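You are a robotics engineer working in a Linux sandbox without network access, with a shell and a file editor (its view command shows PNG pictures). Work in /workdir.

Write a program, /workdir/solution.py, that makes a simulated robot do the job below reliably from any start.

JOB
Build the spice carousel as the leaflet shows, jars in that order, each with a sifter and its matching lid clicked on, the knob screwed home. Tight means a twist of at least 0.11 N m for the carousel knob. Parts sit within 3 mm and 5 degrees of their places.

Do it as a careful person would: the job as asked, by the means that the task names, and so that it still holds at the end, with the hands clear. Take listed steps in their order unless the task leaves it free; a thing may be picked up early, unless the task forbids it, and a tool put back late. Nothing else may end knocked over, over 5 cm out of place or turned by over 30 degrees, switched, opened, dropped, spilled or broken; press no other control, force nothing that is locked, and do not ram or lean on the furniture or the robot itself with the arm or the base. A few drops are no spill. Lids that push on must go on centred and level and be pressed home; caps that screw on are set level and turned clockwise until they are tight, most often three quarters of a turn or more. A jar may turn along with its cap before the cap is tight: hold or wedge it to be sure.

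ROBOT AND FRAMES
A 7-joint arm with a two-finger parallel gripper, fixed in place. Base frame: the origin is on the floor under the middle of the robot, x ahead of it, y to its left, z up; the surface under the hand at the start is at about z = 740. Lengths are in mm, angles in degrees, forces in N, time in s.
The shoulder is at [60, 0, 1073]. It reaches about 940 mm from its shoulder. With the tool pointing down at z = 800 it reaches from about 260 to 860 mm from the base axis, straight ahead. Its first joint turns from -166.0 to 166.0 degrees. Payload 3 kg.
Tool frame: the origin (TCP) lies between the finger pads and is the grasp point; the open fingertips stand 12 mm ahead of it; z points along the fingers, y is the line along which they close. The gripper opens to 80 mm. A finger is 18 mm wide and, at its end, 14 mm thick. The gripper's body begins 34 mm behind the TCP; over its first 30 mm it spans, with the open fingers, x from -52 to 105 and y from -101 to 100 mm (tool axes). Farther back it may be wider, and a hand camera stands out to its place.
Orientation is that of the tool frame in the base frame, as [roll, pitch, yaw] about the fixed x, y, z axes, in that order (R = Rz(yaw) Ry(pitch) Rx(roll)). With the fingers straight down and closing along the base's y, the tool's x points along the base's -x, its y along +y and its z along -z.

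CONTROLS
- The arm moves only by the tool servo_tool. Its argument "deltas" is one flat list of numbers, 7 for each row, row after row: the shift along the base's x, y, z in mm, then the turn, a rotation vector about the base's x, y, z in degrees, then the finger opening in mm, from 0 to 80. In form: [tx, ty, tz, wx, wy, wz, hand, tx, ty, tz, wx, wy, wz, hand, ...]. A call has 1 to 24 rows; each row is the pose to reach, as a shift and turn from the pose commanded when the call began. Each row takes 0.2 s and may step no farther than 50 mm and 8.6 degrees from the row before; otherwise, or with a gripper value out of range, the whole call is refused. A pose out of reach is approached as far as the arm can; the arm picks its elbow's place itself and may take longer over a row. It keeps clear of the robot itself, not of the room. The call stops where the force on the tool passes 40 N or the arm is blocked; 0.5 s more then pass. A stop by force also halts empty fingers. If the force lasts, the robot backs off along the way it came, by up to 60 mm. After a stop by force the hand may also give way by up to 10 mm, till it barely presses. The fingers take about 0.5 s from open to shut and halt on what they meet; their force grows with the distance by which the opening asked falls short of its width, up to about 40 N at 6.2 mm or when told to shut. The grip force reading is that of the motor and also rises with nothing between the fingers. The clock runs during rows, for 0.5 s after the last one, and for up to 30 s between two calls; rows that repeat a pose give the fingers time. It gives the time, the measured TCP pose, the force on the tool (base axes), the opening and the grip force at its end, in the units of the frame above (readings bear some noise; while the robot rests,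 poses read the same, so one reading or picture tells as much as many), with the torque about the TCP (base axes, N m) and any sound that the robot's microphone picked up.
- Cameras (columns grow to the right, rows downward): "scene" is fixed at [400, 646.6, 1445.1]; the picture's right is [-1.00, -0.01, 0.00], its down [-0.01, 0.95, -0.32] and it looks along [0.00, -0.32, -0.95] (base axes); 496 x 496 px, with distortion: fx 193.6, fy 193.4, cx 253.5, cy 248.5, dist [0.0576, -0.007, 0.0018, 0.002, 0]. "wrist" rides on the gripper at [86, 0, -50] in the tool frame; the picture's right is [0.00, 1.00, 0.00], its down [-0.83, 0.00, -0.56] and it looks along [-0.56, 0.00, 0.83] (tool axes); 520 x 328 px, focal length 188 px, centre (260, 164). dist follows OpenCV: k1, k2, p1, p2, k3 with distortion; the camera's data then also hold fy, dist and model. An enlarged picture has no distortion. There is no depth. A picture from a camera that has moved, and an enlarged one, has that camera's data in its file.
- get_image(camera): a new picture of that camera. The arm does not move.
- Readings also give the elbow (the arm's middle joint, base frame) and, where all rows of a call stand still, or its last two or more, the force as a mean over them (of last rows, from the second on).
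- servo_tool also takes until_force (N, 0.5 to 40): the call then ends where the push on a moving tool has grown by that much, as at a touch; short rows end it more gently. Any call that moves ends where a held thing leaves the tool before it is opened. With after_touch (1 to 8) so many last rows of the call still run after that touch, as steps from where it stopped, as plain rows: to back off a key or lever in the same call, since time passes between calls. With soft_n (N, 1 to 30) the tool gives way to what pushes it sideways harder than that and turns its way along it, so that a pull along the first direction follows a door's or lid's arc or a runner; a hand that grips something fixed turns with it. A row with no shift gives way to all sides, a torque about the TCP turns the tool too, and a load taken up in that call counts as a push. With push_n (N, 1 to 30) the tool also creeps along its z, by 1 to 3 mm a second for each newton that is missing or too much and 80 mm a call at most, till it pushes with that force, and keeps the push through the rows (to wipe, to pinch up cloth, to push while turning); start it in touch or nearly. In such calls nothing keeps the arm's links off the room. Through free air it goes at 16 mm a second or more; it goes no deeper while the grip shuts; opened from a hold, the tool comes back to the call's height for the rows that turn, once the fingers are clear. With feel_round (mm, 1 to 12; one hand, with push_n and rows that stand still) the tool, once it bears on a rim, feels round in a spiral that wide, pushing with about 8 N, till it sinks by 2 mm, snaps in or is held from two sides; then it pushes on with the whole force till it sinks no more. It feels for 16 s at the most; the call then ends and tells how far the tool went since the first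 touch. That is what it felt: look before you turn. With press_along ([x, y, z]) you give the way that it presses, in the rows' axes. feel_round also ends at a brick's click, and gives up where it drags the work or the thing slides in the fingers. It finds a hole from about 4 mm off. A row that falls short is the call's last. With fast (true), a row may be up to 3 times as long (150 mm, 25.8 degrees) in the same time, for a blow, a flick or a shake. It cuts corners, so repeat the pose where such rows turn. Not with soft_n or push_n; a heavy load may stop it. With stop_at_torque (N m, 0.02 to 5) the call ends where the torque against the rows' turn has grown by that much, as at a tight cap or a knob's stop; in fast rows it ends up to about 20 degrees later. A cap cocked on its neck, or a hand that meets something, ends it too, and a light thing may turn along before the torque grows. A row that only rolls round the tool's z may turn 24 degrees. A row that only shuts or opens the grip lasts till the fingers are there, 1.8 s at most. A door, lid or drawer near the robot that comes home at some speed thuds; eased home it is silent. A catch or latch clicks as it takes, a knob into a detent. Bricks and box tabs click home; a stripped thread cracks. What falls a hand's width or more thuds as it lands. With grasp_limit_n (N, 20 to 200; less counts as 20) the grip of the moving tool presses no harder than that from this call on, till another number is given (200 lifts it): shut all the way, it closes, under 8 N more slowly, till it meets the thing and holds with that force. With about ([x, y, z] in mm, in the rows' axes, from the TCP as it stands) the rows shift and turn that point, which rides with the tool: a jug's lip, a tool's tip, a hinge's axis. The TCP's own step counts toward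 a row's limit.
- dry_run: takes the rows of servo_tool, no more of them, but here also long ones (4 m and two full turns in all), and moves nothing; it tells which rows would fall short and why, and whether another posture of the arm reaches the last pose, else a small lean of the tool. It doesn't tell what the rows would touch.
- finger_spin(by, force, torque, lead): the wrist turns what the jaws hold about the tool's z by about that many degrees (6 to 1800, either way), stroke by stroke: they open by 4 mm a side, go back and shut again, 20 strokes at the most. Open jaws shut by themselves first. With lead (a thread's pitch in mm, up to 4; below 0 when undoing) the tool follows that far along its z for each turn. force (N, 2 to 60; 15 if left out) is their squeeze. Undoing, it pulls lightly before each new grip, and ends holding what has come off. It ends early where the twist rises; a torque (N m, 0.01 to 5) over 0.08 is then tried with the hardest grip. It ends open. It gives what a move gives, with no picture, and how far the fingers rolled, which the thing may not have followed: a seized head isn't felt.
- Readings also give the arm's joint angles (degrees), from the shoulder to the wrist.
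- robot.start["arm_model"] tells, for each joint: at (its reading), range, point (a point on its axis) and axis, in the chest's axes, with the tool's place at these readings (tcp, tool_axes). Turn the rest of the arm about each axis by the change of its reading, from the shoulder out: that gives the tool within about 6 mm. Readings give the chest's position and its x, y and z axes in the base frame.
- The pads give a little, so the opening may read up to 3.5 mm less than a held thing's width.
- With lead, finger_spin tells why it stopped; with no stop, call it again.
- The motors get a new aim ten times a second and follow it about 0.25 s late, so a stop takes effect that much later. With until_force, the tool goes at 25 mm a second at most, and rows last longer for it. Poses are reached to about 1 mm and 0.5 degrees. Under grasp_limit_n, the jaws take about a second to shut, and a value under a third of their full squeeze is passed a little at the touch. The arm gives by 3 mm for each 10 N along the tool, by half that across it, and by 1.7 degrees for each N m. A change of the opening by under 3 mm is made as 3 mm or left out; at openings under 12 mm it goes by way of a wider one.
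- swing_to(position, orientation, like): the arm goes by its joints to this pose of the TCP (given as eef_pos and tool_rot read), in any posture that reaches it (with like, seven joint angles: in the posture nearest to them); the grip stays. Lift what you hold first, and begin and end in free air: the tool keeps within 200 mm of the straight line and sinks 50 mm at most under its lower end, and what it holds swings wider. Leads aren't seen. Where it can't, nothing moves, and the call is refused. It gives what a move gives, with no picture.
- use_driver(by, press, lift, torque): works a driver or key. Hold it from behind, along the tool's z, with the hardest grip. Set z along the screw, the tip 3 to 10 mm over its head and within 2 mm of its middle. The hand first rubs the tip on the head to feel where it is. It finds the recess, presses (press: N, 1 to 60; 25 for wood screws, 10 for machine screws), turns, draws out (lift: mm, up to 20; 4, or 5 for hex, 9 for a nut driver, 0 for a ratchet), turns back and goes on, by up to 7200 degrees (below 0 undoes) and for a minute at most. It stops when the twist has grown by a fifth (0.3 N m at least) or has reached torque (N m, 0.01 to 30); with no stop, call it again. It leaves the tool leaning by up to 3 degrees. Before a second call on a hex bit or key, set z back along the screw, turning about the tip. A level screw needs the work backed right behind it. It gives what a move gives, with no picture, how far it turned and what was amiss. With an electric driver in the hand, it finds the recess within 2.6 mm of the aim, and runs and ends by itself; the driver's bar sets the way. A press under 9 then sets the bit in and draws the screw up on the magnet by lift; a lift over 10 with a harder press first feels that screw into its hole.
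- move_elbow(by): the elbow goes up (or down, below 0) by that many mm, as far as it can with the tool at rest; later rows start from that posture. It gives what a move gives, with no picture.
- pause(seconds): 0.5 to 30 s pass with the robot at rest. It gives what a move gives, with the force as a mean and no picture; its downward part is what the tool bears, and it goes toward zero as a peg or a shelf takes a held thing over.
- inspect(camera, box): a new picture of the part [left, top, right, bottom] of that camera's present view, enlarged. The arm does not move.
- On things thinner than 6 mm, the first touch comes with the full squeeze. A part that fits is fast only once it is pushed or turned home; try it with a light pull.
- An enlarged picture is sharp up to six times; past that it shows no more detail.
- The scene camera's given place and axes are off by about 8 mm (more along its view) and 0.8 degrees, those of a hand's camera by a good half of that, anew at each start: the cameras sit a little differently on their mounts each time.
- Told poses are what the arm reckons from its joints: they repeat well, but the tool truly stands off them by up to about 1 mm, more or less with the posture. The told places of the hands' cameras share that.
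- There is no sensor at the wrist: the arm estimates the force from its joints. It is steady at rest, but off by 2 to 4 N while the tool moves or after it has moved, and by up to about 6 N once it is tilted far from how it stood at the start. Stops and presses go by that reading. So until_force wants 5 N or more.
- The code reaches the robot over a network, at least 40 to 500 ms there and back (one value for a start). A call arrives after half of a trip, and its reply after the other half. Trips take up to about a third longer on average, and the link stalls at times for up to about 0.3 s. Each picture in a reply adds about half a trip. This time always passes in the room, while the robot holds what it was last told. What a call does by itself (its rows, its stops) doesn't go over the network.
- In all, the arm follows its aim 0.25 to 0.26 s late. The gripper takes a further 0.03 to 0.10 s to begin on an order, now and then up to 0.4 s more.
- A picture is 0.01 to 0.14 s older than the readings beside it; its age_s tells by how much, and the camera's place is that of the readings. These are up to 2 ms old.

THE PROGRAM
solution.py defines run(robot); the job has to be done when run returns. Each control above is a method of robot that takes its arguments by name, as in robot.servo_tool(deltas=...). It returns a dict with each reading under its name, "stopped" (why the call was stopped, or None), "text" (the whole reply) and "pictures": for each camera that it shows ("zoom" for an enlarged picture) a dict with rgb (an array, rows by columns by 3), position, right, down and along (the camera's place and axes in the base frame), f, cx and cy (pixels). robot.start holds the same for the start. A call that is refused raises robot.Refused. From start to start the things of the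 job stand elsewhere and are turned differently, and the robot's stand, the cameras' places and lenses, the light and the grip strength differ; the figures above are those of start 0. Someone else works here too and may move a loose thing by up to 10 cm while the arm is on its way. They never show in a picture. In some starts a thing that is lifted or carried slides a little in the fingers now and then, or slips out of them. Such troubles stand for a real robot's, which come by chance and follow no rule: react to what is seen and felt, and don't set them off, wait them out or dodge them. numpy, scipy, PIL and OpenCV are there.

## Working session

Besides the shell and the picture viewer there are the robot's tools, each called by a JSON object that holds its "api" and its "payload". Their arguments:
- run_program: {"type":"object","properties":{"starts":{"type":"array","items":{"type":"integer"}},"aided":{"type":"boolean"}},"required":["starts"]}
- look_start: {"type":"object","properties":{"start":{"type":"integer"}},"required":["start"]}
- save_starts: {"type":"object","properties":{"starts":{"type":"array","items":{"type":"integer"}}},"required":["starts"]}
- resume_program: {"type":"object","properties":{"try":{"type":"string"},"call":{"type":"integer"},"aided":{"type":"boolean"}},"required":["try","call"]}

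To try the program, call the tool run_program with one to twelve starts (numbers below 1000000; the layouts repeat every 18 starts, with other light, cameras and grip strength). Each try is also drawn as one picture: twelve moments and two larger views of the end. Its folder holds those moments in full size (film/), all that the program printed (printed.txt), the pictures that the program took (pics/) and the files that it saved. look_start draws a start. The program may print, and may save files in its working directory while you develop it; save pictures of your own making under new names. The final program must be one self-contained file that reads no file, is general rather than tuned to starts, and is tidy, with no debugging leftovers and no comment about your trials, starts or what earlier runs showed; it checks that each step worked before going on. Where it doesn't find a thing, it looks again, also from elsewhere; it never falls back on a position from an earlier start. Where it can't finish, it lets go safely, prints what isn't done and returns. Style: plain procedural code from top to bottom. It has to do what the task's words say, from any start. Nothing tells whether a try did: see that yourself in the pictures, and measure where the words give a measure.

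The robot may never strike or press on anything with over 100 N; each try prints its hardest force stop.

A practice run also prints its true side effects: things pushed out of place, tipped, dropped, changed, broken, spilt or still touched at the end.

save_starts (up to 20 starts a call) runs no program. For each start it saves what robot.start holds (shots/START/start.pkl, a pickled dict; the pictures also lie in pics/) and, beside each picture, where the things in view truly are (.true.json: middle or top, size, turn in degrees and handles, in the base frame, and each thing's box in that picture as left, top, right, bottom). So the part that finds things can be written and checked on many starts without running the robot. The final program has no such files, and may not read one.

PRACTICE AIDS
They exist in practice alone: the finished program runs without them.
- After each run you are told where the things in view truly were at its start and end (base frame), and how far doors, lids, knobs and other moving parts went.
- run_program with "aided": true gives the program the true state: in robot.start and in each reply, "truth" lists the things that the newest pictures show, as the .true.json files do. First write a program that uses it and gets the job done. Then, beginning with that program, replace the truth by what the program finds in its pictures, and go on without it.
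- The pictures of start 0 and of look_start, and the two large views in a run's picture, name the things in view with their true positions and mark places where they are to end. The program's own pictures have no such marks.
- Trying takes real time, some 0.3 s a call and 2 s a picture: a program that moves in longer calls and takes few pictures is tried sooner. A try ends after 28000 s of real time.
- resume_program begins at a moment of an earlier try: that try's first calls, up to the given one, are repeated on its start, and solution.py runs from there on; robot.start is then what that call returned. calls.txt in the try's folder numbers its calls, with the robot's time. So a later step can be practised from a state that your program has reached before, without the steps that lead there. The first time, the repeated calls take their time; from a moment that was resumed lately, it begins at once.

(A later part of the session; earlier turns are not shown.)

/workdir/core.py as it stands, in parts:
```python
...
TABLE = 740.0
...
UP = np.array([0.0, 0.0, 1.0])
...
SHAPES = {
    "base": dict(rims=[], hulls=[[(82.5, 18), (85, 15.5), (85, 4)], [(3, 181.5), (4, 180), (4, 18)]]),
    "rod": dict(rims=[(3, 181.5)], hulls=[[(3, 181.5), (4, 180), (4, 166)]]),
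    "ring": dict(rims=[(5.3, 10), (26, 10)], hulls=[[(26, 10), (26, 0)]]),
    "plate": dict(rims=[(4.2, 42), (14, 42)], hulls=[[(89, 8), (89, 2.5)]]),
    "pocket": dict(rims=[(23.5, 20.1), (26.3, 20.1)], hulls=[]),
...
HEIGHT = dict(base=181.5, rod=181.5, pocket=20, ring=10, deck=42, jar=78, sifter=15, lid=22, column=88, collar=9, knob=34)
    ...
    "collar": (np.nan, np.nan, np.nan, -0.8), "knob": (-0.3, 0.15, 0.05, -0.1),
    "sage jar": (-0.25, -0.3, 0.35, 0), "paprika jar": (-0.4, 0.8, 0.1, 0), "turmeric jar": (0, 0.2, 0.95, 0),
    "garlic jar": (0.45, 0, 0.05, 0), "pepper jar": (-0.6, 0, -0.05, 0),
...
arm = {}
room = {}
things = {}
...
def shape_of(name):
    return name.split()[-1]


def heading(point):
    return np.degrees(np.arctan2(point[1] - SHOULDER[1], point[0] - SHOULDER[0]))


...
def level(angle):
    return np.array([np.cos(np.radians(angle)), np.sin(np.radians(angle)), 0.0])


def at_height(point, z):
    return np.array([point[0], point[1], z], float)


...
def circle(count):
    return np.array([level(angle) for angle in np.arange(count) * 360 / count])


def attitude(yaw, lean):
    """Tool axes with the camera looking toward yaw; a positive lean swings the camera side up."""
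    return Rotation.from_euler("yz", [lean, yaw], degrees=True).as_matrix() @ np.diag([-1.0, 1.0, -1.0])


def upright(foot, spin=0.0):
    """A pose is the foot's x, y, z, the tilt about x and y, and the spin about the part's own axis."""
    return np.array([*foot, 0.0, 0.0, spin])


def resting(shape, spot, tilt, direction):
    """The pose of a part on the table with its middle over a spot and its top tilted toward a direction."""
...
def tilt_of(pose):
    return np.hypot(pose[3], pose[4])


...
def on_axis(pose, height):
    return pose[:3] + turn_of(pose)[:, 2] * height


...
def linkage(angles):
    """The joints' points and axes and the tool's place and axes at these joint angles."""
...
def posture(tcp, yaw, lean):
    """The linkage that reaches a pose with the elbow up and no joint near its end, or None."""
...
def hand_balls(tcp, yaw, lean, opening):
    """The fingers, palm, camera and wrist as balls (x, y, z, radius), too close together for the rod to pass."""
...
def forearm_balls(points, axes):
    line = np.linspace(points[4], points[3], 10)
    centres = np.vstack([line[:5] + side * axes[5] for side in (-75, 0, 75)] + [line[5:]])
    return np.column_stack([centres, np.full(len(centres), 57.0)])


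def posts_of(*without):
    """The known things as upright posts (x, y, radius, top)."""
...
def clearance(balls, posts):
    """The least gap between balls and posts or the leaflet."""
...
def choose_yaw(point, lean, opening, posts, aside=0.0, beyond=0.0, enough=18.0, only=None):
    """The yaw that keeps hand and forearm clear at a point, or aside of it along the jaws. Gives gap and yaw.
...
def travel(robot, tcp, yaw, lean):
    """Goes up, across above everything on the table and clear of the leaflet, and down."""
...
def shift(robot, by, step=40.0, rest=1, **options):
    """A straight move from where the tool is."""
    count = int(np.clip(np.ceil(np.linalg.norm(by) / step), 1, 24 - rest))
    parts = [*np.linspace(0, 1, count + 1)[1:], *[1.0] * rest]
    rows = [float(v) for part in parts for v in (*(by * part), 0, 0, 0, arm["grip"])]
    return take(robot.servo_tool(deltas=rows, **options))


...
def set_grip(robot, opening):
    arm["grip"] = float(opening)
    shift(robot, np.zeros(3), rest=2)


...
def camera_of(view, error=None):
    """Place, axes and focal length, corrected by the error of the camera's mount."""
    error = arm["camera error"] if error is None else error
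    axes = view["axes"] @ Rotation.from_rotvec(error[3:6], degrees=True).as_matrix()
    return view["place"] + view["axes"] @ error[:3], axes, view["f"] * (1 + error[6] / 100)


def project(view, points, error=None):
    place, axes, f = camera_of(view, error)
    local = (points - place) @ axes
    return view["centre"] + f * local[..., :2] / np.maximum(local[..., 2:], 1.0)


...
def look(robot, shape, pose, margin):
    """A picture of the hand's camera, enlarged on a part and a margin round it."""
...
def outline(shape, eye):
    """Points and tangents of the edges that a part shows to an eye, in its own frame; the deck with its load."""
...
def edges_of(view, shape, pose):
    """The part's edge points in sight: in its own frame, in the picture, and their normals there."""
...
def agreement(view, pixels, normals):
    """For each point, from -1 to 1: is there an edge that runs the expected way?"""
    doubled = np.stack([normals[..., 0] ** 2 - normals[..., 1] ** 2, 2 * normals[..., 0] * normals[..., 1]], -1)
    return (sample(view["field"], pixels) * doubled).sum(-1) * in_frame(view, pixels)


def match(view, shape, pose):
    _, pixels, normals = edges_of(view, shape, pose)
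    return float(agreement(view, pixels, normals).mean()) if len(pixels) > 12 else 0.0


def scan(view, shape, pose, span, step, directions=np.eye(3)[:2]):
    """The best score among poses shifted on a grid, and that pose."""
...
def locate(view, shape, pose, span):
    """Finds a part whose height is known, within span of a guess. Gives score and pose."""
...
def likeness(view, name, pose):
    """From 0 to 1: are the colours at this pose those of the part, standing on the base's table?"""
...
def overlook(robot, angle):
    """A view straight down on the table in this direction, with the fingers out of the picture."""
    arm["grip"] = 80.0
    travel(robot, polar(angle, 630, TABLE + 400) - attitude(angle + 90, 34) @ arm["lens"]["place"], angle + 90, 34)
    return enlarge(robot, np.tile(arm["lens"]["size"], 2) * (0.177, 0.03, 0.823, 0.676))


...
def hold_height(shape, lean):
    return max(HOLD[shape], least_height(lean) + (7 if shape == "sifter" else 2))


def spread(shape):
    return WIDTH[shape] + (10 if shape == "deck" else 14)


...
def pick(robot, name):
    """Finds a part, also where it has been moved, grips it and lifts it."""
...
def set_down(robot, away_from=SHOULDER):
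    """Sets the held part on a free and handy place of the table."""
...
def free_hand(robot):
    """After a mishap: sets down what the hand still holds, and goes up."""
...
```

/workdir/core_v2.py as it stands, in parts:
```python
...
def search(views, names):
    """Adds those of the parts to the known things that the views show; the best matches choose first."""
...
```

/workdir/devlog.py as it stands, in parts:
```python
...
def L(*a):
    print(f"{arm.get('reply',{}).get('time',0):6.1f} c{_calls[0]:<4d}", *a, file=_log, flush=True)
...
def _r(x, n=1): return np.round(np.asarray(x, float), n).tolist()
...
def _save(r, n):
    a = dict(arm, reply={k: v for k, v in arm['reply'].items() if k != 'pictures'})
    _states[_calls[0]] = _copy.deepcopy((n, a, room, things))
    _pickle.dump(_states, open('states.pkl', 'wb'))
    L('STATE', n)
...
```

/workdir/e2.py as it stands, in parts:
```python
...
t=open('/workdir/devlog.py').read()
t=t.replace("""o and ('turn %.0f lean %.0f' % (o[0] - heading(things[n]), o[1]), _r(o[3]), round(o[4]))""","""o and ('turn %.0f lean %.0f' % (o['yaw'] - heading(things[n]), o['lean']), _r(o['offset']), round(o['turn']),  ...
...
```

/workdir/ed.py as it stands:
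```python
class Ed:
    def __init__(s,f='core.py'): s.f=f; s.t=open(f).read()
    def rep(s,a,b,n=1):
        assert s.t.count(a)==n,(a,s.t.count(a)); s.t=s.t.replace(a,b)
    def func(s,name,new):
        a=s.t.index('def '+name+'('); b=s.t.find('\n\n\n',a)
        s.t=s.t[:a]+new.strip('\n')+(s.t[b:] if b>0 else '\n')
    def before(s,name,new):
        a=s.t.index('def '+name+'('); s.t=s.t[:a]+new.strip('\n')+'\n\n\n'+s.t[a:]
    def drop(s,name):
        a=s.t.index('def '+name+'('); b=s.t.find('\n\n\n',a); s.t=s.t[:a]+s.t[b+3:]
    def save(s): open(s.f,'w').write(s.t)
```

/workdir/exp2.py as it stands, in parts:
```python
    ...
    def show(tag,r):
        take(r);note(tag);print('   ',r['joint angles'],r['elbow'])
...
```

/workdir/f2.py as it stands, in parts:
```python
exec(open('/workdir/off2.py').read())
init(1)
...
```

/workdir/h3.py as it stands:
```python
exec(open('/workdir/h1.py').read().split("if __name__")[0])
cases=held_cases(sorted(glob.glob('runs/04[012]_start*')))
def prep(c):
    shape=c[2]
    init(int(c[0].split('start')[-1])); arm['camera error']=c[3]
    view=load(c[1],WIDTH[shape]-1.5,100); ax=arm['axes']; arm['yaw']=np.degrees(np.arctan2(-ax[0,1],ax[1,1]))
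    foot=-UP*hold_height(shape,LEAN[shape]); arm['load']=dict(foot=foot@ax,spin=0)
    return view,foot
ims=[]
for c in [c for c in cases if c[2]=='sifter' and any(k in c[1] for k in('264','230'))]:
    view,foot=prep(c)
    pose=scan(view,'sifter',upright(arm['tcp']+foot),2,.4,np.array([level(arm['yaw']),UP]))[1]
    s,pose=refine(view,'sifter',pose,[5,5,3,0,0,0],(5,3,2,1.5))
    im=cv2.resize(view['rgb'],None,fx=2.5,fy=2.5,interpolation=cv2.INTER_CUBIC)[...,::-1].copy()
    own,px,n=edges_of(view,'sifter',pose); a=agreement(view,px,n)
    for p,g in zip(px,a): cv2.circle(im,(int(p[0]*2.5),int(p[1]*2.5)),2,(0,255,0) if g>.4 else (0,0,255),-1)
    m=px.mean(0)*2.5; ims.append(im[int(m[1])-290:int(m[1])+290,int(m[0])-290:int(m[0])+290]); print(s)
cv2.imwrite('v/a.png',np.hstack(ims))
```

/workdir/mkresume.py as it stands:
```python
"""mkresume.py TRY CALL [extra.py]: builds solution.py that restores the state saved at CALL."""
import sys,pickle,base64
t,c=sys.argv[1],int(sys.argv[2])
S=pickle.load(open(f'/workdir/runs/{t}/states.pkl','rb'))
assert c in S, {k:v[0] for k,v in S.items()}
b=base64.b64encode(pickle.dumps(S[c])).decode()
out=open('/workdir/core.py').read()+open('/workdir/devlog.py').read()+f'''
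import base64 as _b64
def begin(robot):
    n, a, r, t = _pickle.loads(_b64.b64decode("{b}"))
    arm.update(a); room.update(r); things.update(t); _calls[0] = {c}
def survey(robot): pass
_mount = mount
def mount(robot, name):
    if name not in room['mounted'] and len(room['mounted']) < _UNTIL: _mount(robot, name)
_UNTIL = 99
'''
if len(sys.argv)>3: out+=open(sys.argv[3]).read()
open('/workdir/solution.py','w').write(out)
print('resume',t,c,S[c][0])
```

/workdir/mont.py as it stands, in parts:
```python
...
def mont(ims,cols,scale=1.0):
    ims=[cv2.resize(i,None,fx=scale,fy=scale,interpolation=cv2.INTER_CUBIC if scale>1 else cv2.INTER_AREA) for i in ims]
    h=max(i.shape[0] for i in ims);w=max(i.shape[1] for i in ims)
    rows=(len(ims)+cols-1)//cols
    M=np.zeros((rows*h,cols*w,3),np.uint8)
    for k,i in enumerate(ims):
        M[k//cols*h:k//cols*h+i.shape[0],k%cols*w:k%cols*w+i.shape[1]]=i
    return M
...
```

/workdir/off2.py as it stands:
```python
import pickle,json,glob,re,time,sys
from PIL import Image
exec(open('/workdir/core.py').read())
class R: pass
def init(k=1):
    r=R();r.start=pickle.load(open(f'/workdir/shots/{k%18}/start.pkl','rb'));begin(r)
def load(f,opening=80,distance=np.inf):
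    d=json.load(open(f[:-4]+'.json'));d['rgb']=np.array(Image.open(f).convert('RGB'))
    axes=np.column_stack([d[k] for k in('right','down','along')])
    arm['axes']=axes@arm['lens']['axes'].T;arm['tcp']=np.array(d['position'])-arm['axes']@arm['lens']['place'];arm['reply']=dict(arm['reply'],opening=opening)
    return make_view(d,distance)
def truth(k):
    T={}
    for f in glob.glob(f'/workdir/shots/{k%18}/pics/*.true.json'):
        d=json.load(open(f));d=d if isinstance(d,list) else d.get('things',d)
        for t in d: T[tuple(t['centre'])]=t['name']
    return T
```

```bash
cd /workdir && ls runs/043_start65/pics | head -60 | grep png | tr '\n' ' '; cat runs/043_start65/calls.txt | sed -n 112,122p | cut -c1-150; cat h5.py | head -30; cat mont.py
```

```text
140_zoom.png 143_zoom.png 144_zoom.png 146_zoom.png 147_zoom.png 150_zoom.png 151_zoom.png 154_zoom.png 155_zoom.png 157_zoom.png 159_zoom.png 162_zoom.png 163_zoom.png 166_zoom.png 169_zoom.png 173_zoom.png 178_zoom.png 182_zoom.png 187_zoom.png 190_zoom.png 192_zoom.png 195_zoom.png 198_zoom.png 202_zoom.png 205_zoom.png 209_zoom.png 112 238.9 s servo_tool
113 240.6 s servo_tool
114 241.0 s inspect
115 244.5 s servo_tool
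116 245.0 s inspect
117 275.6 s inspect
118 280.1 s inspect
119 284.6 s inspect
120 290.5 s servo_tool
121 290.9 s inspect
122 321.5 s inspect
exec(open('/workdir/h3.py').read().split("ims=[]")[0])
def draw(view,shape,pose,z=1.6,half=230):
    im=cv2.resize(view['rgb'],None,fx=z,fy=z,interpolation=cv2.INTER_CUBIC)[...,::-1].copy()
    own,px,n=edges_of(view,shape,pose); a=agreement(view,px,n)
    for p,g in zip(px,a): cv2.circle(im,(int(p[0]*z),int(p[1]*z)),2,(0,255,0) if g>.4 else (0,0,255),-1)
    m=(px.max(0)+px.min(0))/2*z
    return cv2.getRectSubPix(im,(2*half,2*half),(float(m[0]),float(m[1])))
if __name__=='__main__':
    ims=[]
    for c in [c for c in cases if c[2]=='knob' and c[0][-2:] in('60','64','57','59')][:6]:
        view,foot=prep(c)
        pose=upright(arm['tcp']+foot+0.5*level(arm['yaw'])-UP)
        ims.append(draw(view,'knob',pose,1.6,200)); print(c[1],c[4:])
    import mont; cv2.imwrite('v/a.png',mont.mont(ims,3))
import sys,cv2,numpy as np
def mont(ims,cols,scale=1.0):
    ims=[cv2.resize(i,None,fx=scale,fy=scale,interpolation=cv2.INTER_CUBIC if scale>1 else cv2.INTER_AREA) for i in ims]
    h=max(i.shape[0] for i in ims);w=max(i.shape[1] for i in ims)
    rows=(len(ims)+cols-1)//cols
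    M=np.zeros((rows*h,cols*w,3),np.uint8)
    for k,i in enumerate(ims):
        M[k//cols*h:k//cols*h+i.shape[0],k%cols*w:k%cols*w+i.shape[1]]=i
    return M
if __name__=='__main__':
    out,cols,scale=sys.argv[1],int(sys.argv[2]),float(sys.argv[3])
    cv2.imwrite(out,mont([cv2.imread(f) for f in sys.argv[4:]],cols,scale))
```

```bash
cd /workdir && cat > k1.py <<'EOF'
exec(open('/workdir/off2.py').read())
import mont
def draw(view,shape,pose,z=1.0,half=None):
    im=cv2.resize(view['rgb'],None,fx=z,fy=z,interpolation=cv2.INTER_CUBIC)[...,::-1].copy()
    own,px,n=edges_of(view,shape,pose); a=agreement(view,px,n)
    for p,g in zip(px,a): cv2.circle(im,(int(p[0]*z),int(p[1]*z)),1,(0,255,0) if g>.4 else (0,0,255),-1)
    if half is None: return im
    m=(px.max(0)+px.min(0))/2*z
    return cv2.getRectSubPix(im,(2*half,2*half),(float(m[0]),float(m[1])))
def restore(t,c):
    init(int(t.split('start')[1]))
    n,a,r,th=pickle.load(open(f'/workdir/runs/{t}/states.pkl','rb'))[c]
    arm.update(a); room.update(r); things.update(th)
if __name__=='__main__':
    restore('042_start65',114)
    v=load('runs/043_start65/pics/143_zoom.png',distance=400); w=load('runs/043_start65/pics/140_zoom.png')
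    print(v['size'],w['size'],w['f'])
    p=resting('jar',(540,-4),90,38)
    s,p=locate(v,'jar',p,10); print(s,p,likeness(v,'paprika jar',p),match(w,'jar',p))
    cv2.imwrite('v/a.png',mont.mont([v['rgb'][...,::-1],draw(v,'jar',p)],2,0.8))
EOF
OMP_NUM_THREADS=1 python3 k1.py
```

```text
[520 328] [520 328] 291.6
0.2649346298808973 [511.32291041 -21.51500163 762.         -56.6125788   69.65533075
   0.        ] 0.8080311926104168 0.2471641269501305
```

View /workdir/v/a.png

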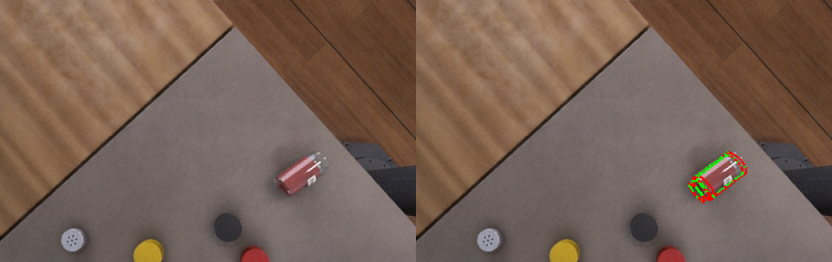

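```bash
cd /workdir && for f in runs/043_start65/pics/1[4-5]*.json; do python3 -c "
import json,sys;d=json.load(open('$f'));print('$f'[-13:],round(d['f']),end='; ')"; done; cat > k2.py <<'EOF'
exec(open('/workdir/k1.py').read().split("if __name__")[0])
restore('042_start65',114)
ims=[]
for n in (144,147):
    v=load(f'runs/043_start65/pics/{n}_zoom.png',distance=400)
    p=resting('jar',(540,-4),90,38)
    print(match(v,'jar',p)); s,q=locate(v,'jar',p,10); print(s,q,on_axis(q,39),likeness(v,'paprika jar',q))
    c=project(v,on_axis(p,39)[None])[0]*2
    big=cv2.resize(v['rgb'][...,::-1],None,fx=2,fy=2,interpolation=cv2.INTER_CUBIC)
    ims+=[cv2.getRectSubPix(big,(400,400),(float(c[0]),float(c[1]))),draw(v,'jar',p,2,200)]
cv2.imwrite('v/a.png',mont.mont(ims,4,0.9))
EOF
OMP_NUM_THREADS=1 python3 k2.py
```

```text
140_zoom.json 292; 143_zoom.json 292; 144_zoom.json 776; 146_zoom.json 776; 147_zoom.json 776; 150_zoom.json 292; 151_zoom.json 760; 154_zoom.json 292; 155_zoom.json 738; 157_zoom.json 749; 159_zoom.json 292; 0.16769447047131686
0.3207005123500514 [517.95671153 -21.4454038  762.         -54.22917925  69.32151473
   0.        ] [548.65576112   2.57000137 763.35228283] 0.8348518443453519
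0.1691284276042426
0.31922833463455524 [517.98916481 -21.47309596 762.         -54.24327606  69.3389588
   0.        ] [548.68853211   2.54275724 763.33702755] 0.854777017972966
```

View /workdir/v/a.png

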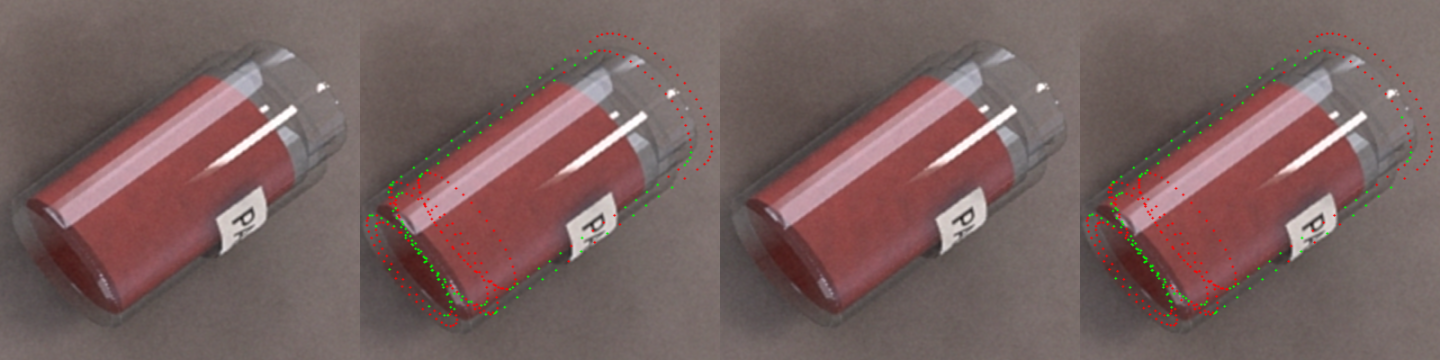

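```bash
cd /workdir && cat > k2.py <<'EOF'
exec(open('/workdir/k1.py').read().split("if __name__")[0])
restore('042_start65',114)
ims=[]
for n in (144,151,155):
    v=load(f'runs/043_start65/pics/{n}_zoom.png',distance=400)
    p=resting('jar',(540,-4),90,218)
    print(match(v,'jar',p)); s,q=locate(v,'jar',p,10); print(s,q,on_axis(q,39),likeness(v,'paprika jar',q))
    ims+=[draw(v,'jar',q,2,200)]
cv2.imwrite('v/a.png',mont.mont(ims,4,1))
EOF
OMP_NUM_THREADS=1 python3 k2.py
```

```text
0.23527724411924839
0.2712711121566047 [570.80633552  20.42525676 762.          56.09858155 -70.90998024
   0.        ] [540.22128231  -3.77131044 761.71600054] 0.8546745876638511
0.2753845165235814
0.4039335282869594 [571.47192463  20.56126524 762.          55.94622564 -70.65919437
   0.        ] [540.89583239  -3.64813838 761.9142118 ] 0.8847466821792755
0.31643845569074436
0.33041946826285723 [570.08499391  20.15927664 762.          56.32215199 -71.46403268
   0.        ] [539.45897181  -3.977669   761.32574053] 0.7748619439167183
```

View /workdir/v/a.png

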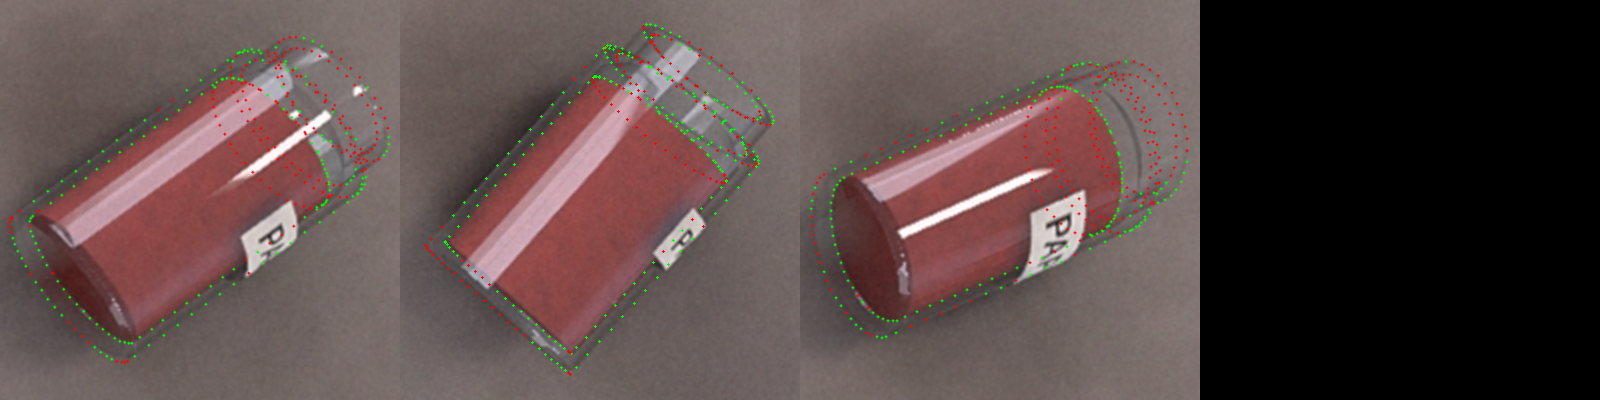

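```bash
cd /workdir && cat > e3.py <<'EOF'
from ed import Ed
e=Ed()
e.rep('''# The tilts at which a part may come to rest after a fall.
FALLEN = dict(jar=(90,), column=(90,), lid=(90, 180), sifter=(62, 90, 180), knob=(57, 90, 180), ring=(90,), collar=(90,))
''','''# The tilts at which a part may come to rest after a fall, and the circles that may then show.
FALLEN = {
    "ring": dict(tilts=(90,), rims=[(26, 0), (26, 10)]),
    "jar": dict(tilts=(90,), rims=[(19.2, 4), (19.2, 60), (18.3, 78.2)]),
    "sifter": dict(tilts=(62, 90, 180), rims=[(15, 0), (17.4, 15)]),
    "lid": dict(tilts=(90, 180), rims=[(19.5, 0), (22.2, 22)]),
    "column": dict(tilts=(90,), rims=[(13.9, 0), (13.9, 88)]),
    "collar": dict(tilts=(90,), rims=[(18, 0), (18, 9)]),
    "knob": dict(tilts=(57, 90, 180), rims=[(4, 0), (10, 0)]),
}
''')
e.rep('''    """Which points of an opaque part lie behind its own body, in its own frame."""''','''    """Which points of a part lie behind its own body, in its own frame. Of a jar, only the spice hides anything."""''')
e.rep('''    for hull in SHAPES[shape]["hulls"] * (shape not in ("jar", "base")):
''','''    for hull in SHAPES[shape]["hulls"][dict(jar=1, base=2).get(shape, 0):]:
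''')
e.rep('''def outline(shape, eye):''','''def outline(shape, eye, fallen=False):''')
e.rep('''    for r, z in SHAPES[shape]["rims"]:
''','''    for r, z in (FALLEN if fallen else SHAPES)[shape]["rims"]:
''')
e.rep('''(camera_of(view)[0] - pose[:3]) @ turn)
''','''(camera_of(view)[0] - pose[:3]) @ turn, tilt_of(pose) > 40)
''')
e.rep('''    return [resting(shape, spot, tilt, direction) for tilt in FALLEN.get(shape, ())
''','''    return [resting(shape, spot, tilt, direction) for tilt in FALLEN.get(shape, {}).get("tilts", ())
''')
e.rep('''def scan(view, shape, pose, span, step, directions=np.eye(3)[:2]):
    """The best score among poses shifted on a grid, and that pose."""
    own, _, normals = edges_of(view, shape, pose)
''','''def scan(view, shape, pose, span, step, directions=np.eye(3)[:2], every=1):
    """The best score among poses shifted on a grid, and that pose."""
    own, _, normals = (part[::every] for part in edges_of(view, shape, pose))
''')
e.rep('''scan(view, shape, pose, 60, 2) for tile''','''scan(view, shape, pose, 60, 2, every=3) for tile''')
e.rep('''scan(view, shape, guess, 14, 0.7) for guess''','''scan(view, shape, guess, 14, 0.7, every=2) for guess''')
e.save()
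EOF
python3 e3.py; grep "STATE ring" runs/042_start{60,63,55}/log.txt | head
cat > x2.py <<'EOF'

_pg = plan_grip
_laid = {}
def topple(robot, name, flip=False):
    global plan_grip
    shape = shape_of(name)
    def fake(n, posts):
        if n != name: return _pg(n, posts)
        off = UP * (44 if shape in ('jar', 'column') else hold_height(shape, 55) if shape != 'sifter' else 16.3)
        gap, yaw = choose_yaw(things[n][:3] + off, 55, spread(shape), posts)
        return dict(yaw=yaw, lean=55, opening=spread(shape), offset=off, turn=90, tilt=-90) if gap > 2 else None
    if not fake(name, posts_of(name)):
        L('SKIP', name); return
    plan_grip = fake
    pick(robot, name)
    plan_grip = _pg
    foot = arm['load']['foot']
    _sg = globals()['let_go']
    def lg(robot, shape):
        p = resting(shape, arm['tcp'], -90, arm['yaw']); p[:2] = (arm['tcp'] + arm['axes'] @ foot)[:2]
        things[name] = p
        _sg(robot, shape)
    globals()['let_go'] = lg
    set_down(robot)
    if flip:
        p = things[name]; d = np.degrees(np.arctan2(-p[3], p[4]))
        tcp = on_axis(p, HEIGHT[shape] - 16.5)
        for lean, turn, only in ((55, 90, d + 180), (-35, -90, d)):
            gap, yaw = choose_yaw(tcp, lean, spread(shape), posts_of(name), only=only)
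            if gap > 2: break
        arm['grip'] = spread(shape)
        travel(robot, tcp + UP * 50, yaw, lean)
        shift(robot, tcp - arm['tcp'], step=4, until_force=9)
        set_grip(robot, 0)
        L('flip grip', arm['reply']['opening'])
        arm['load'] = dict(name=name, foot=(p[:3] - arm['tcp']) @ arm['axes'] * (1, 0, 1), spin=0, lean=lean - turn, tilt=180)
        shift(robot, UP * 20, step=10)
        def lg2(robot, shape):
            things[name] = resting(shape, arm['tcp'], 180, 0)
            _sg(robot, shape)
        globals()['let_go'] = lg2
        set_down(robot)
    globals()['let_go'] = _sg
    _laid[name] = things[name].copy()
    L('LAID', name, _r(things[name]))
def shoot(robot):
    out = []
    for name, p in _laid.items():
        for turn in (-7, 4):
            wide = overlook(robot, heading(p) + turn)
            shape = shape_of(name)
            z = look(robot, shape, upright(at_height(on_axis(p, HEIGHT[shape] / 2), TABLE)), 45 if shape in ('jar', 'column') else 25)
            out.append((name, p, *[{k: v for k, v in w.items() if k not in ('smooth', 'field')} for w in (wide, z)]))
    _pickle.dump(out, open('laid.pkl', 'wb'))
def mount(robot, name):
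    if name != 'ring': return
    for n, flip in _TODO:
        try:
            topple(robot, n, flip)
        except Trouble as t:
            L('FAILED', n, t); free_hand(robot)
    shoot(robot)
    _save(robot, 'laid')
EOF
(cat x2.py; echo "_TODO=[('garlic jar',0),('pepper jar',0),('sage jar',0),('column',0),('knob',0),('garlic lid',0),('pepper lid',1),('sage lid',1),('paprika lid',0),('sage sifter',1),('garlic sifter',0),('turmeric sifter',1)]") > x2a.py
python3 mkresume.py 042_start60 $(grep -m1 "STATE ring" runs/042_start60/log.txt | sed 's/.* c\([0-9]*\) .*/\1/') x2a.py
```

```text
runs/042_start60/log.txt:  78.9 c41   STATE ring
runs/042_start55/log.txt:  59.7 c41   STATE ring
resume 042_start60 41 ring
```

{"api": "resume_program", "payload": {"try": "042_start60", "call": 41}}

```text
start 60: the program crashed; ended at 358 s after 113 calls; force stops 0; side effects: none; picture: runs/044_start60/film.png
truly, at the start (base frame, mm): carousel base middle [389.0, 402.0, 831.0], turned -88.0 degrees; glide ring middle [250.0, 515.0, 745.0], turned 74.0 degrees; carousel deck middle [216.0, 780.0, 761.0], turned -125.0 degrees; carousel column middle [585.0, 607.0, 784.0], turned -9.0 degrees; brass carousel collar middle [-7.0, 738.0, 744.0], turned 44.0 degrees; sage spice jar middle [819.0, 267.0, 779.0], turned -148.0 degrees; spice sifter middle [329.0, 246.0, 747.0], turned -133.0 degrees; paprika spice jar middle [765.0, 199.0, 779.0], turned -112.0 degrees; spice sifter middle [798.0, 449.0, 747.0], turned -99.0 degrees; turmeric spice jar middle [621.0, 383.0, 779.0], turned -121.0 degrees; spice sifter middle [660.0, 522.0, 747.0], turned 0.0 degrees; garlic spice jar middle [916.0, 167.0, 779.0], turned -59.0 degrees; spice sifter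 middle [579.0, 325.0, 747.0], turned 99.0 degrees; pepper spice jar middle [724.0, 409.0, 779.0], turned -142.0 degrees; spice sifter middle [533.0, 510.0, 747.0], turned 3.0 degrees; carousel knob middle [384.0, 639.0, 757.0], turned 140.0 degrees
truly, at the end (base frame, mm): carousel base middle [389.0, 402.0, 831.0], turned -88.0 degrees; glide ring middle [250.0, 515.0, 745.0], turned 74.0 degrees; carousel deck middle [216.0, 780.0, 761.0], turned -125.0 degrees; carousel column middle [588.0, 607.0, 753.0], turned -169.0 degrees; brass carousel collar middle [-7.0, 738.0, 744.0], turned 44.0 degrees; spice sifter middle [329.0, 246.0, 747.0], turned -133.0 degrees; paprika spice jar middle [765.0, 199.0, 779.0], turned -112.0 degrees; spice sifter middle [798.0, 449.0, 747.0], turned -99.0 degrees; spice sifter middle [660.0, 522.0, 747.0], turned 0.0 degrees; garlic spice jar middle [920.0, 169.0, 762.0], turned 130.0 degrees; pepper spice jar middle [104.0, 603.0, 762.0], turned -4.0 degrees; spice sifter middle [515.0, 507.0, 757.0], turned 12.0 degrees; carousel knob middle [381.0, 629.0, 759.0], turned 108.0 degrees; green spice lid middle [490.0, 636.0, 751.0], turned 146.0 degrees; yellow spice lid middle [415.0, 169.0, 751.0], turned -22.0 degrees; spice carousel leaflet middle [699.0, 734.0, 873.0], turned -45.0 degrees
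Traceback (most recent call last):
  File "solution.py", line 1243, in run
    _run(_Robot(robot))
    ~~~~^^^^^^^^^^^^^^^
  File "solution.py", line 1170, in run
    mount(robot, name)
    ~~~~~^^^^^^^^^^^^^
  File "solution.py", line 1313, in mount
    topple(robot, n, flip)
    ~~~~~~^^^^^^^^^^^^^^^^
  File "solution.py", line 1286, in topple
    travel(robot, tcp + UP * 50, yaw, lean)
    ~~~~~~^^^^^^^^^^^^^^^^^^^^^^^^^^^^^^^^^
  File "solution.py", line 326, in travel
    if not all(posture(*pose) and clearance(hand_balls(*pose, 80), np.zeros((0, 4))) > 40 for pose in between(first, last)):
                                                                                                      ~~~~~~~^^^^^^^^^^^^^
  File "solution.py", line 297, in between
    change = np.abs(b - a)
                    ~~^~~
TypeError: unsupported operand type(s) for -: 'NoneType' and 'float'
```

```bash
cd /workdir && grep -E "LAID|SKIP|FAILED|TROUBLE|SHORT|!|flip|down left|STATE" runs/044_start60/log.txt | cut -c1-190
```

```text
 110.8 c53      down left 0.5 foot 21.5 F [1.4, 0.1, 1.8] open 43.2
 115.1 c55   LAID garlic jar [948.6, 195.3, 762.0, 59.1, -67.9, 0.0]
 149.5 c68      down left 0.1 foot 21.2 F [2.1, -0.8, 2.4] open 43.3
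 153.7 c70   LAID pepper jar [106.3, 641.6, 762.0, 89.8, -6.1, 0.0]
 183.4 c82      down left 0.1 foot 21.1 F [3.3, 1.0, 2.5] open 43.3
 187.6 c84   LAID sage jar [520.7, 206.0, 762.0, 67.1, 60.0, 0.0]
 217.6 c96      down left 2.6 foot 15.5 F [1.4, -0.1, 5.9] open 27.0
 222.0 c98   LAID column [576.4, 650.2, 753.9, 88.2, 18.1, 0.0]
 252.0 c111     down left 0.3 foot 18.3 F [1.1, -0.6, 2.0] open 36.8
 256.2 c113  LAID knob [398.4, 630.9, 759.0, 28.0, -85.5, 0.0]
 256.2 c113  SKIP garlic lid
 281.5 c124     down left 0.3 foot 21.4 F [1.4, 0.1, 1.7] open 43.9
 302.1 c132  flip grip 43.7
 318.8 c137     ! [690.2, 98.6, 756.5] F [3.2, 0.7, 4.0] open 43.6 ['stopped in row 12: the force on the tool changed by as much as was asked; the commanded pose now lies on the r']
 318.8 c137     down left 0.9 foot 21.9 F [3.2, 0.7, 4.0] open 43.6
 323.0 c139  LAID pepper lid [690.2, 98.6, 762.0, 0.0, 180.0, 0.0]
 323.0 c139  SKIP sage lid
 323.0 c139  SKIP paprika lid
 323.0 c139  SKIP sage sifter
 323.0 c139  SKIP garlic sifter
 353.0 c152     down left 0.1 foot 17.5 F [1.8, 0.3, 2.4] open 35.0
```

```bash
cd /workdir && python3 - <<'EOF'
t=open('x2.py').read()
t=t.replace('''        gap, yaw = choose_yaw(things[n][:3] + off, 55, spread(shape), posts)
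        return dict(yaw=yaw, lean=55, opening=spread(shape), offset=off, turn=90, tilt=-90) if gap > 2 else None
''','''        for lean in (55, -35):
            gap, yaw = choose_yaw(things[n][:3] + off, lean, spread(shape), posts)
            if gap > 2: return dict(yaw=yaw, lean=lean, opening=spread(shape), offset=off, turn=90 * np.sign(lean), tilt=-90 * np.sign(lean))
''').replace("p = resting(shape, arm['tcp'], -90, arm['yaw'])","p = resting(shape, arm['tcp'], arm['load']['tilt'], arm['yaw'])")
t=t.replace("""        arm['grip'] = spread(shape)
        travel(robot, tcp + UP * 50""","""        if gap <= 2:
            globals()['let_go'] = _sg; _laid[name] = things[name].copy(); L('LAID only', name); return
        arm['grip'] = spread(shape)
        travel(robot, tcp + UP * 50""")
t=t.replace("""            topple(robot, n, flip)
""","""            topple(robot, n, flip); _save(robot, 'laid')
""")
open('x2.py','w').write(t)
EOF
(cat x2.py; echo "_TODO=[('garlic jar',0),('pepper jar',0),('sage jar',0),('turmeric jar',0),('column',0),('knob',1),('garlic lid',1),('pepper lid',0),('sage lid',1),('paprika lid',0),('turmeric lid',0),('sage sifter',1),('garlic sifter',0),('turmeric sifter',1),('pepper sifter',1)]") > x2a.py
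python3 mkresume.py 042_start55 41 x2a.py
```

```text
resume 042_start55 41 ring
```

{"api": "resume_program", "payload": {"try": "042_start55", "call": 41}}

```text
start 55: the program ran to its end; ended at 506 s after 274 calls; force stops 0; side effects: none; picture: runs/045_start55/film.png
truly, at the start (base frame, mm): carousel base middle [641.0, -21.0, 831.0], turned -87.0 degrees; glide ring middle [697.0, 147.0, 745.0], turned 165.0 degrees; carousel deck middle [530.0, 218.0, 761.0], turned -18.0 degrees; carousel column middle [796.0, 85.0, 784.0], turned 112.0 degrees; brass carousel collar middle [550.0, 453.0, 744.0], turned -1.0 degrees; sage spice jar middle [630.0, -309.0, 779.0], turned 13.0 degrees; spice sifter middle [709.0, -310.0, 747.0], turned -7.0 degrees; paprika spice jar middle [739.0, -582.0, 779.0], turned 133.0 degrees; spice sifter middle [785.0, -58.0, 747.0], turned 18.0 degrees; turmeric spice jar middle [764.0, -233.0, 779.0], turned 7.0 degrees; spice sifter middle [575.0, -396.0, 747.0], turned 51.0 degrees; garlic spice jar middle [681.0, -235.0, 779.0], turned 121.0 degrees; spice sifter middle [393.0, -56.0, 747.0], turned -99.0 degrees; pepper spice jar middle [787.0, -152.0, 779.0], turned -134.0 degrees; spice sifter middle [467.0, -422.0, 747.0], turned -107.0 degrees; carousel knob middle [791.0, 248.0, 757.0], turned 156.0 degrees
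truly, at the end (base frame, mm): carousel base middle [641.0, -21.0, 831.0], turned -87.0 degrees; glide ring middle [697.0, 147.0, 745.0], turned 165.0 degrees; carousel deck middle [530.0, 218.0, 761.0], turned -18.0 degrees; carousel column middle [662.0, 352.0, 753.0], turned 68.0 degrees; brass carousel collar middle [550.0, 453.0, 744.0], turned -1.0 degrees; sage spice jar middle [509.0, -158.0, 762.0], turned 56.0 degrees; spice sifter middle [709.0, -310.0, 747.0], turned -7.0 degrees; paprika spice jar middle [739.0, -582.0, 779.0], turned 133.0 degrees; spice sifter middle [796.0, 83.0, 757.0], turned -150.0 degrees; turmeric spice jar middle [662.0, -197.0, 762.0], turned -93.0 degrees; spice sifter middle [596.0, -398.0, 757.0], turned 151.0 degrees; garlic spice jar middle [429.0, -298.0, 762.0], turned 74.0 degrees; spice sifter middle [443.0, -34.0, 747.0], turned -98.0 degrees; pepper spice jar middle [787.0, -152.0, 779.0], turned -134.0 degrees; spice sifter middle [476.0, -414.0, 757.0], turned 107.0 degrees; carousel knob middle [792.0, 252.0, 759.0], turned 19.0 degrees
The carousel is built.
```

```bash
cd /workdir && grep -E "LAID|SKIP|FAILED|TROUBLE|SHORT|!|flip|END" runs/045_start55/log.txt | cut -c1-150
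```

```text
  88.5 c55   LAID garlic jar [390.9, -288.5, 762.0, 25.2, 86.4, 0.0]
  92.9 c57      ! [791.6, -151.5, 914.9] F [1.1, 0.9, -0.3] open 80.0 ['the forearm leant on something, up to 39 N', 'stopped in row 4: the arm was bl
  92.9 c57      SHORT [([787.7, -152.4, 869.0], 172, 55)] at [791.6, -151.5, 914.9] 172 56 [-0.1, 42.2, -9.7, 109.5, 13.2, -26.5, -179.2]
  92.9 c57   FAILED pepper jar the move ended early (stopped in row 4: the arm was blocked; the commanded pose is now the measured one)
  92.9 c57   TROUBLE <run_path>.Trouble: the move ended early (stopped in row 4: the arm was blocked; the commanded pose is now the measured one) ['mo
  93.9 c58      ! [791.5, -151.8, 915.0] F [0.7, 1.3, -0.4] open 80.0 ['the forearm leant on something, up to 16 N']
  95.1 c59      ! [790.7, -152.0, 952.8] F [-0.2, -1.0, 0.2] open 80.0 ['the forearm leant on something, up to 16 N']
 122.4 c73   LAID sage jar [476.5, -135.8, 762.0, 50.9, 74.2, 0.0]
 161.3 c89   LAID turmeric jar [623.5, -197.7, 762.0, 4.8, 89.9, 0.0]
 189.0 c103  LAID column [622.3, 372.2, 753.9, 33.9, 83.4, 0.0]
 214.7 c117  LAID only knob
 245.0 c132  LAID only garlic lid
 270.6 c146  LAID pepper lid [620.2, -286.0, 762.3, 47.3, -76.6, 0.0]
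 297.8 c160  LAID only sage lid
 322.7 c174  LAID paprika lid [532.1, -548.2, 762.3, 73.0, -52.6, 0.0]
 350.4 c189  LAID turmeric lid [431.3, 44.0, 762.3, 74.1, 51.0, 0.0]
 382.1 c204  LAID only sage sifter
 410.8 c219  LAID garlic sifter [802.3, 80.4, 758.5, -78.3, -44.4, 0.0]
 438.3 c233  LAID only turmeric sifter
 438.3 c233  SKIP pepper sifter
 506.1 c315  END 0 {'base': [642.3, -19.2]}
```

```bash
cd /workdir && cat > k3.py <<'EOF'
exec(open('/workdir/k1.py').read().split("if __name__")[0])
restore('045_start55',55)
a=np.array([-0.1, 42.2, -9.7, 109.5, 13.2, -26.5, -179.2])
pts,axes,tcp,tool=linkage(a); print(np.round(pts),tcp)
fb=forearm_balls(pts,axes)
for n in things:
    p=posts_of(*[m for m in things if m!=n])
    c=clearance(fb,p); h=clearance(hand_balls(tcp,172+heading(tcp),56,80),p)
    if min(c,h)<70: print(n,np.round(things[n][:3]),round(c),round(h))
print('lowest',(fb[:,2]-fb[:,3]).min()-TABLE)
for z in (915,869,784):
    l=posture(np.array([787.7,-152.4,z]),172+heading(tcp),55)
    print(z,l and np.round(l[0][3:]), l and clearance(forearm_balls(*l),posts_of('pepper jar')))
EOF
OMP_NUM_THREADS=1 python3 k3.py; grep -B3 "c57      !" runs/045_start55/log.txt | cut -c1-250; ls runs/045_start55/film | tr '\n' ' '
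```

```text
[[  60.    0. 1073.]
 [  60.    0. 1073.]
 [ 272.   -0. 1307.]
 [ 332.  -14. 1253.]
 [ 583.  -80.  957.]
 [ 583.  -80.  957.]
 [ 713. -125.  970.]] [ 791.61233584 -151.84635298  914.06432515]
base [642. -19. 740.] -9 61
lowest 160.25641641769153
915 [[ 311.  -68. 1271.]
 [ 647. -159. 1091.]
 [ 647. -159. 1091.]
 [ 711. -125.  972.]] 160.2277310489157
869 [[ 326.  -67. 1249.]
 [ 655. -150. 1051.]
 [ 655. -150. 1051.]
 [ 710. -125.  927.]] 124.7500013192811
784 [[ 353.  -67. 1201.]
 [ 663. -139.  971.]
 [ 663. -139.  971.]
 [ 711. -125.  841.]] 47.28019042905888
  84.7 c53      down left -0.1 foot 20.9 F [0.3, 1.4, 0.0] open 43.6
  88.5 c55   LAID garlic jar [390.9, -288.5, 762.0, 25.2, 86.4, 0.0]
  88.5 c55   STATE laid
  92.9 c57      ! [791.6, -151.5, 914.9] F [1.1, 0.9, -0.3] open 80.0 ['the forearm leant on something, up to 39 N', 'stopped in row 4: the arm was blocked; the commanded pose is now the measured one']
00_0s.png 01_24s.png 02_57s.png 03_86s.png 04_109s.png 05_140s.png 06_174s.png 07_220s.png 08_277s.png 09_347s.png 10_430s.png 11_506s.png 
```

```bash
cd /workdir && grep -l "leant" runs/*/log.txt; cat > k4.py <<'EOF'
exec(open('/workdir/k1.py').read().split("if __name__")[0])
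restore('045_start55',55)
def post(tcp,yaw,lean,w):
    angles = np.array([heading(tcp), 20.0, 0.0, 115.0, 0.0, 45.0, heading(tcp) - yaw])
    goal = attitude(yaw, lean); w=np.array(w,float)
    for _ in range(40):
        points, axes, place, tool = linkage(angles)
        miss = np.r_[tcp - place, 300 * cv2.Rodrigues(goal @ tool.T)[0].ravel()]
        if np.linalg.norm(miss) < 0.5: return angles,points
        J = np.hstack([np.cross(axes, place - points), 300 * axes]).T*w
        change = w*np.degrees(np.linalg.solve(J.T @ J + 30 * np.eye(7), J.T @ miss))
        angles += change / max(1.0, np.abs(change).max() / 15)
    return None,None
A=[]
for f in glob.glob('runs/04[0-5]*/log.txt'):
    for l in open(f):
        m=re.search(r'elbow \[.*?\] -> (\[.*?\])',l) or re.search(r'SHORT.*(\[[^\[]*\])$',l.strip())
        if m: A.append(eval(m.group(1)))
for f in glob.glob('runs/04[2-5]*/states.pkl'):
    A+=[s[1]['reply']['joint angles'] for s in pickle.load(open(f,'rb')).values()]
A=np.array(A); print(A.shape, np.abs(A[:,4]).max(), A[:,5].min())
for w in ([1,1,0,1,1,1,1],[1,1,.3,1,1,1,1],[1,1,.5,1,.5,1,1],[1,1,1,1,1,1,1],[1,1,1,1,.5,1,1]):
    E=[]
    for a in A[::2].tolist()+[[-0.1, 42.2, -9.7, 109.5, 13.2, -26.5, -179.2]]:
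        pts,axes,tcp,tool=linkage(np.array(a))
        yaw=heading(tcp)+(np.degrees(np.arctan2(-tool[0,1],tool[1,1]))-heading(tcp)+135)%360-135
        lean=-np.degrees(np.arcsin(tool[:,2]@level(yaw)))
        b,p=post(tcp,yaw,lean,w)
        E.append((np.nan,np.nan) if b is None else (np.linalg.norm(p[4]-pts[4]),np.linalg.norm(p[3]-pts[3])))
    E=np.array(E); print(w,np.isnan(E[:,0]).sum(),np.round(np.nanpercentile(E,[50,90,98,100],axis=0).T).tolist(),np.round(E[-1]),np.round(b))
EOF
OMP_NUM_THREADS=1 python3 k4.py
```

```text
runs/045_start55/log.txt
(541, 7) 107.6 -26.5
[1, 1, 0, 1, 1, 1, 1] 0 [[7.0, 12.0, 55.0, 167.0], [28.0, 53.0, 70.0, 118.0]] [167.  58.] [ -15.   39.    0.   90. -142.    6.  -35.]
[1, 1, 0.3, 1, 1, 1, 1] 0 [[7.0, 12.0, 36.0, 119.0], [27.0, 52.0, 68.0, 120.0]] [40. 34.] [  12.   45.  -28.  110.   -6.  -26. -153.]
[1, 1, 0.5, 1, 0.5, 1, 1] 0 [[7.0, 14.0, 36.0, 112.0], [26.0, 58.0, 77.0, 132.0]] [40. 34.] [  12.   45.  -28.  110.   -6.  -26. -153.]
[1, 1, 1, 1, 1, 1, 1] 0 [[7.0, 14.0, 34.0, 110.0], [28.0, 54.0, 73.0, 128.0]] [37. 32.] [  11.   45.  -27.  110.   -5.  -26. -155.]
[1, 1, 1, 1, 0.5, 1, 1] 0 [[8.0, 19.0, 35.0, 107.0], [30.0, 75.0, 95.0, 150.0]] [34. 30.] [  10.   44.  -26.  110.   -3.  -26. -157.]
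```

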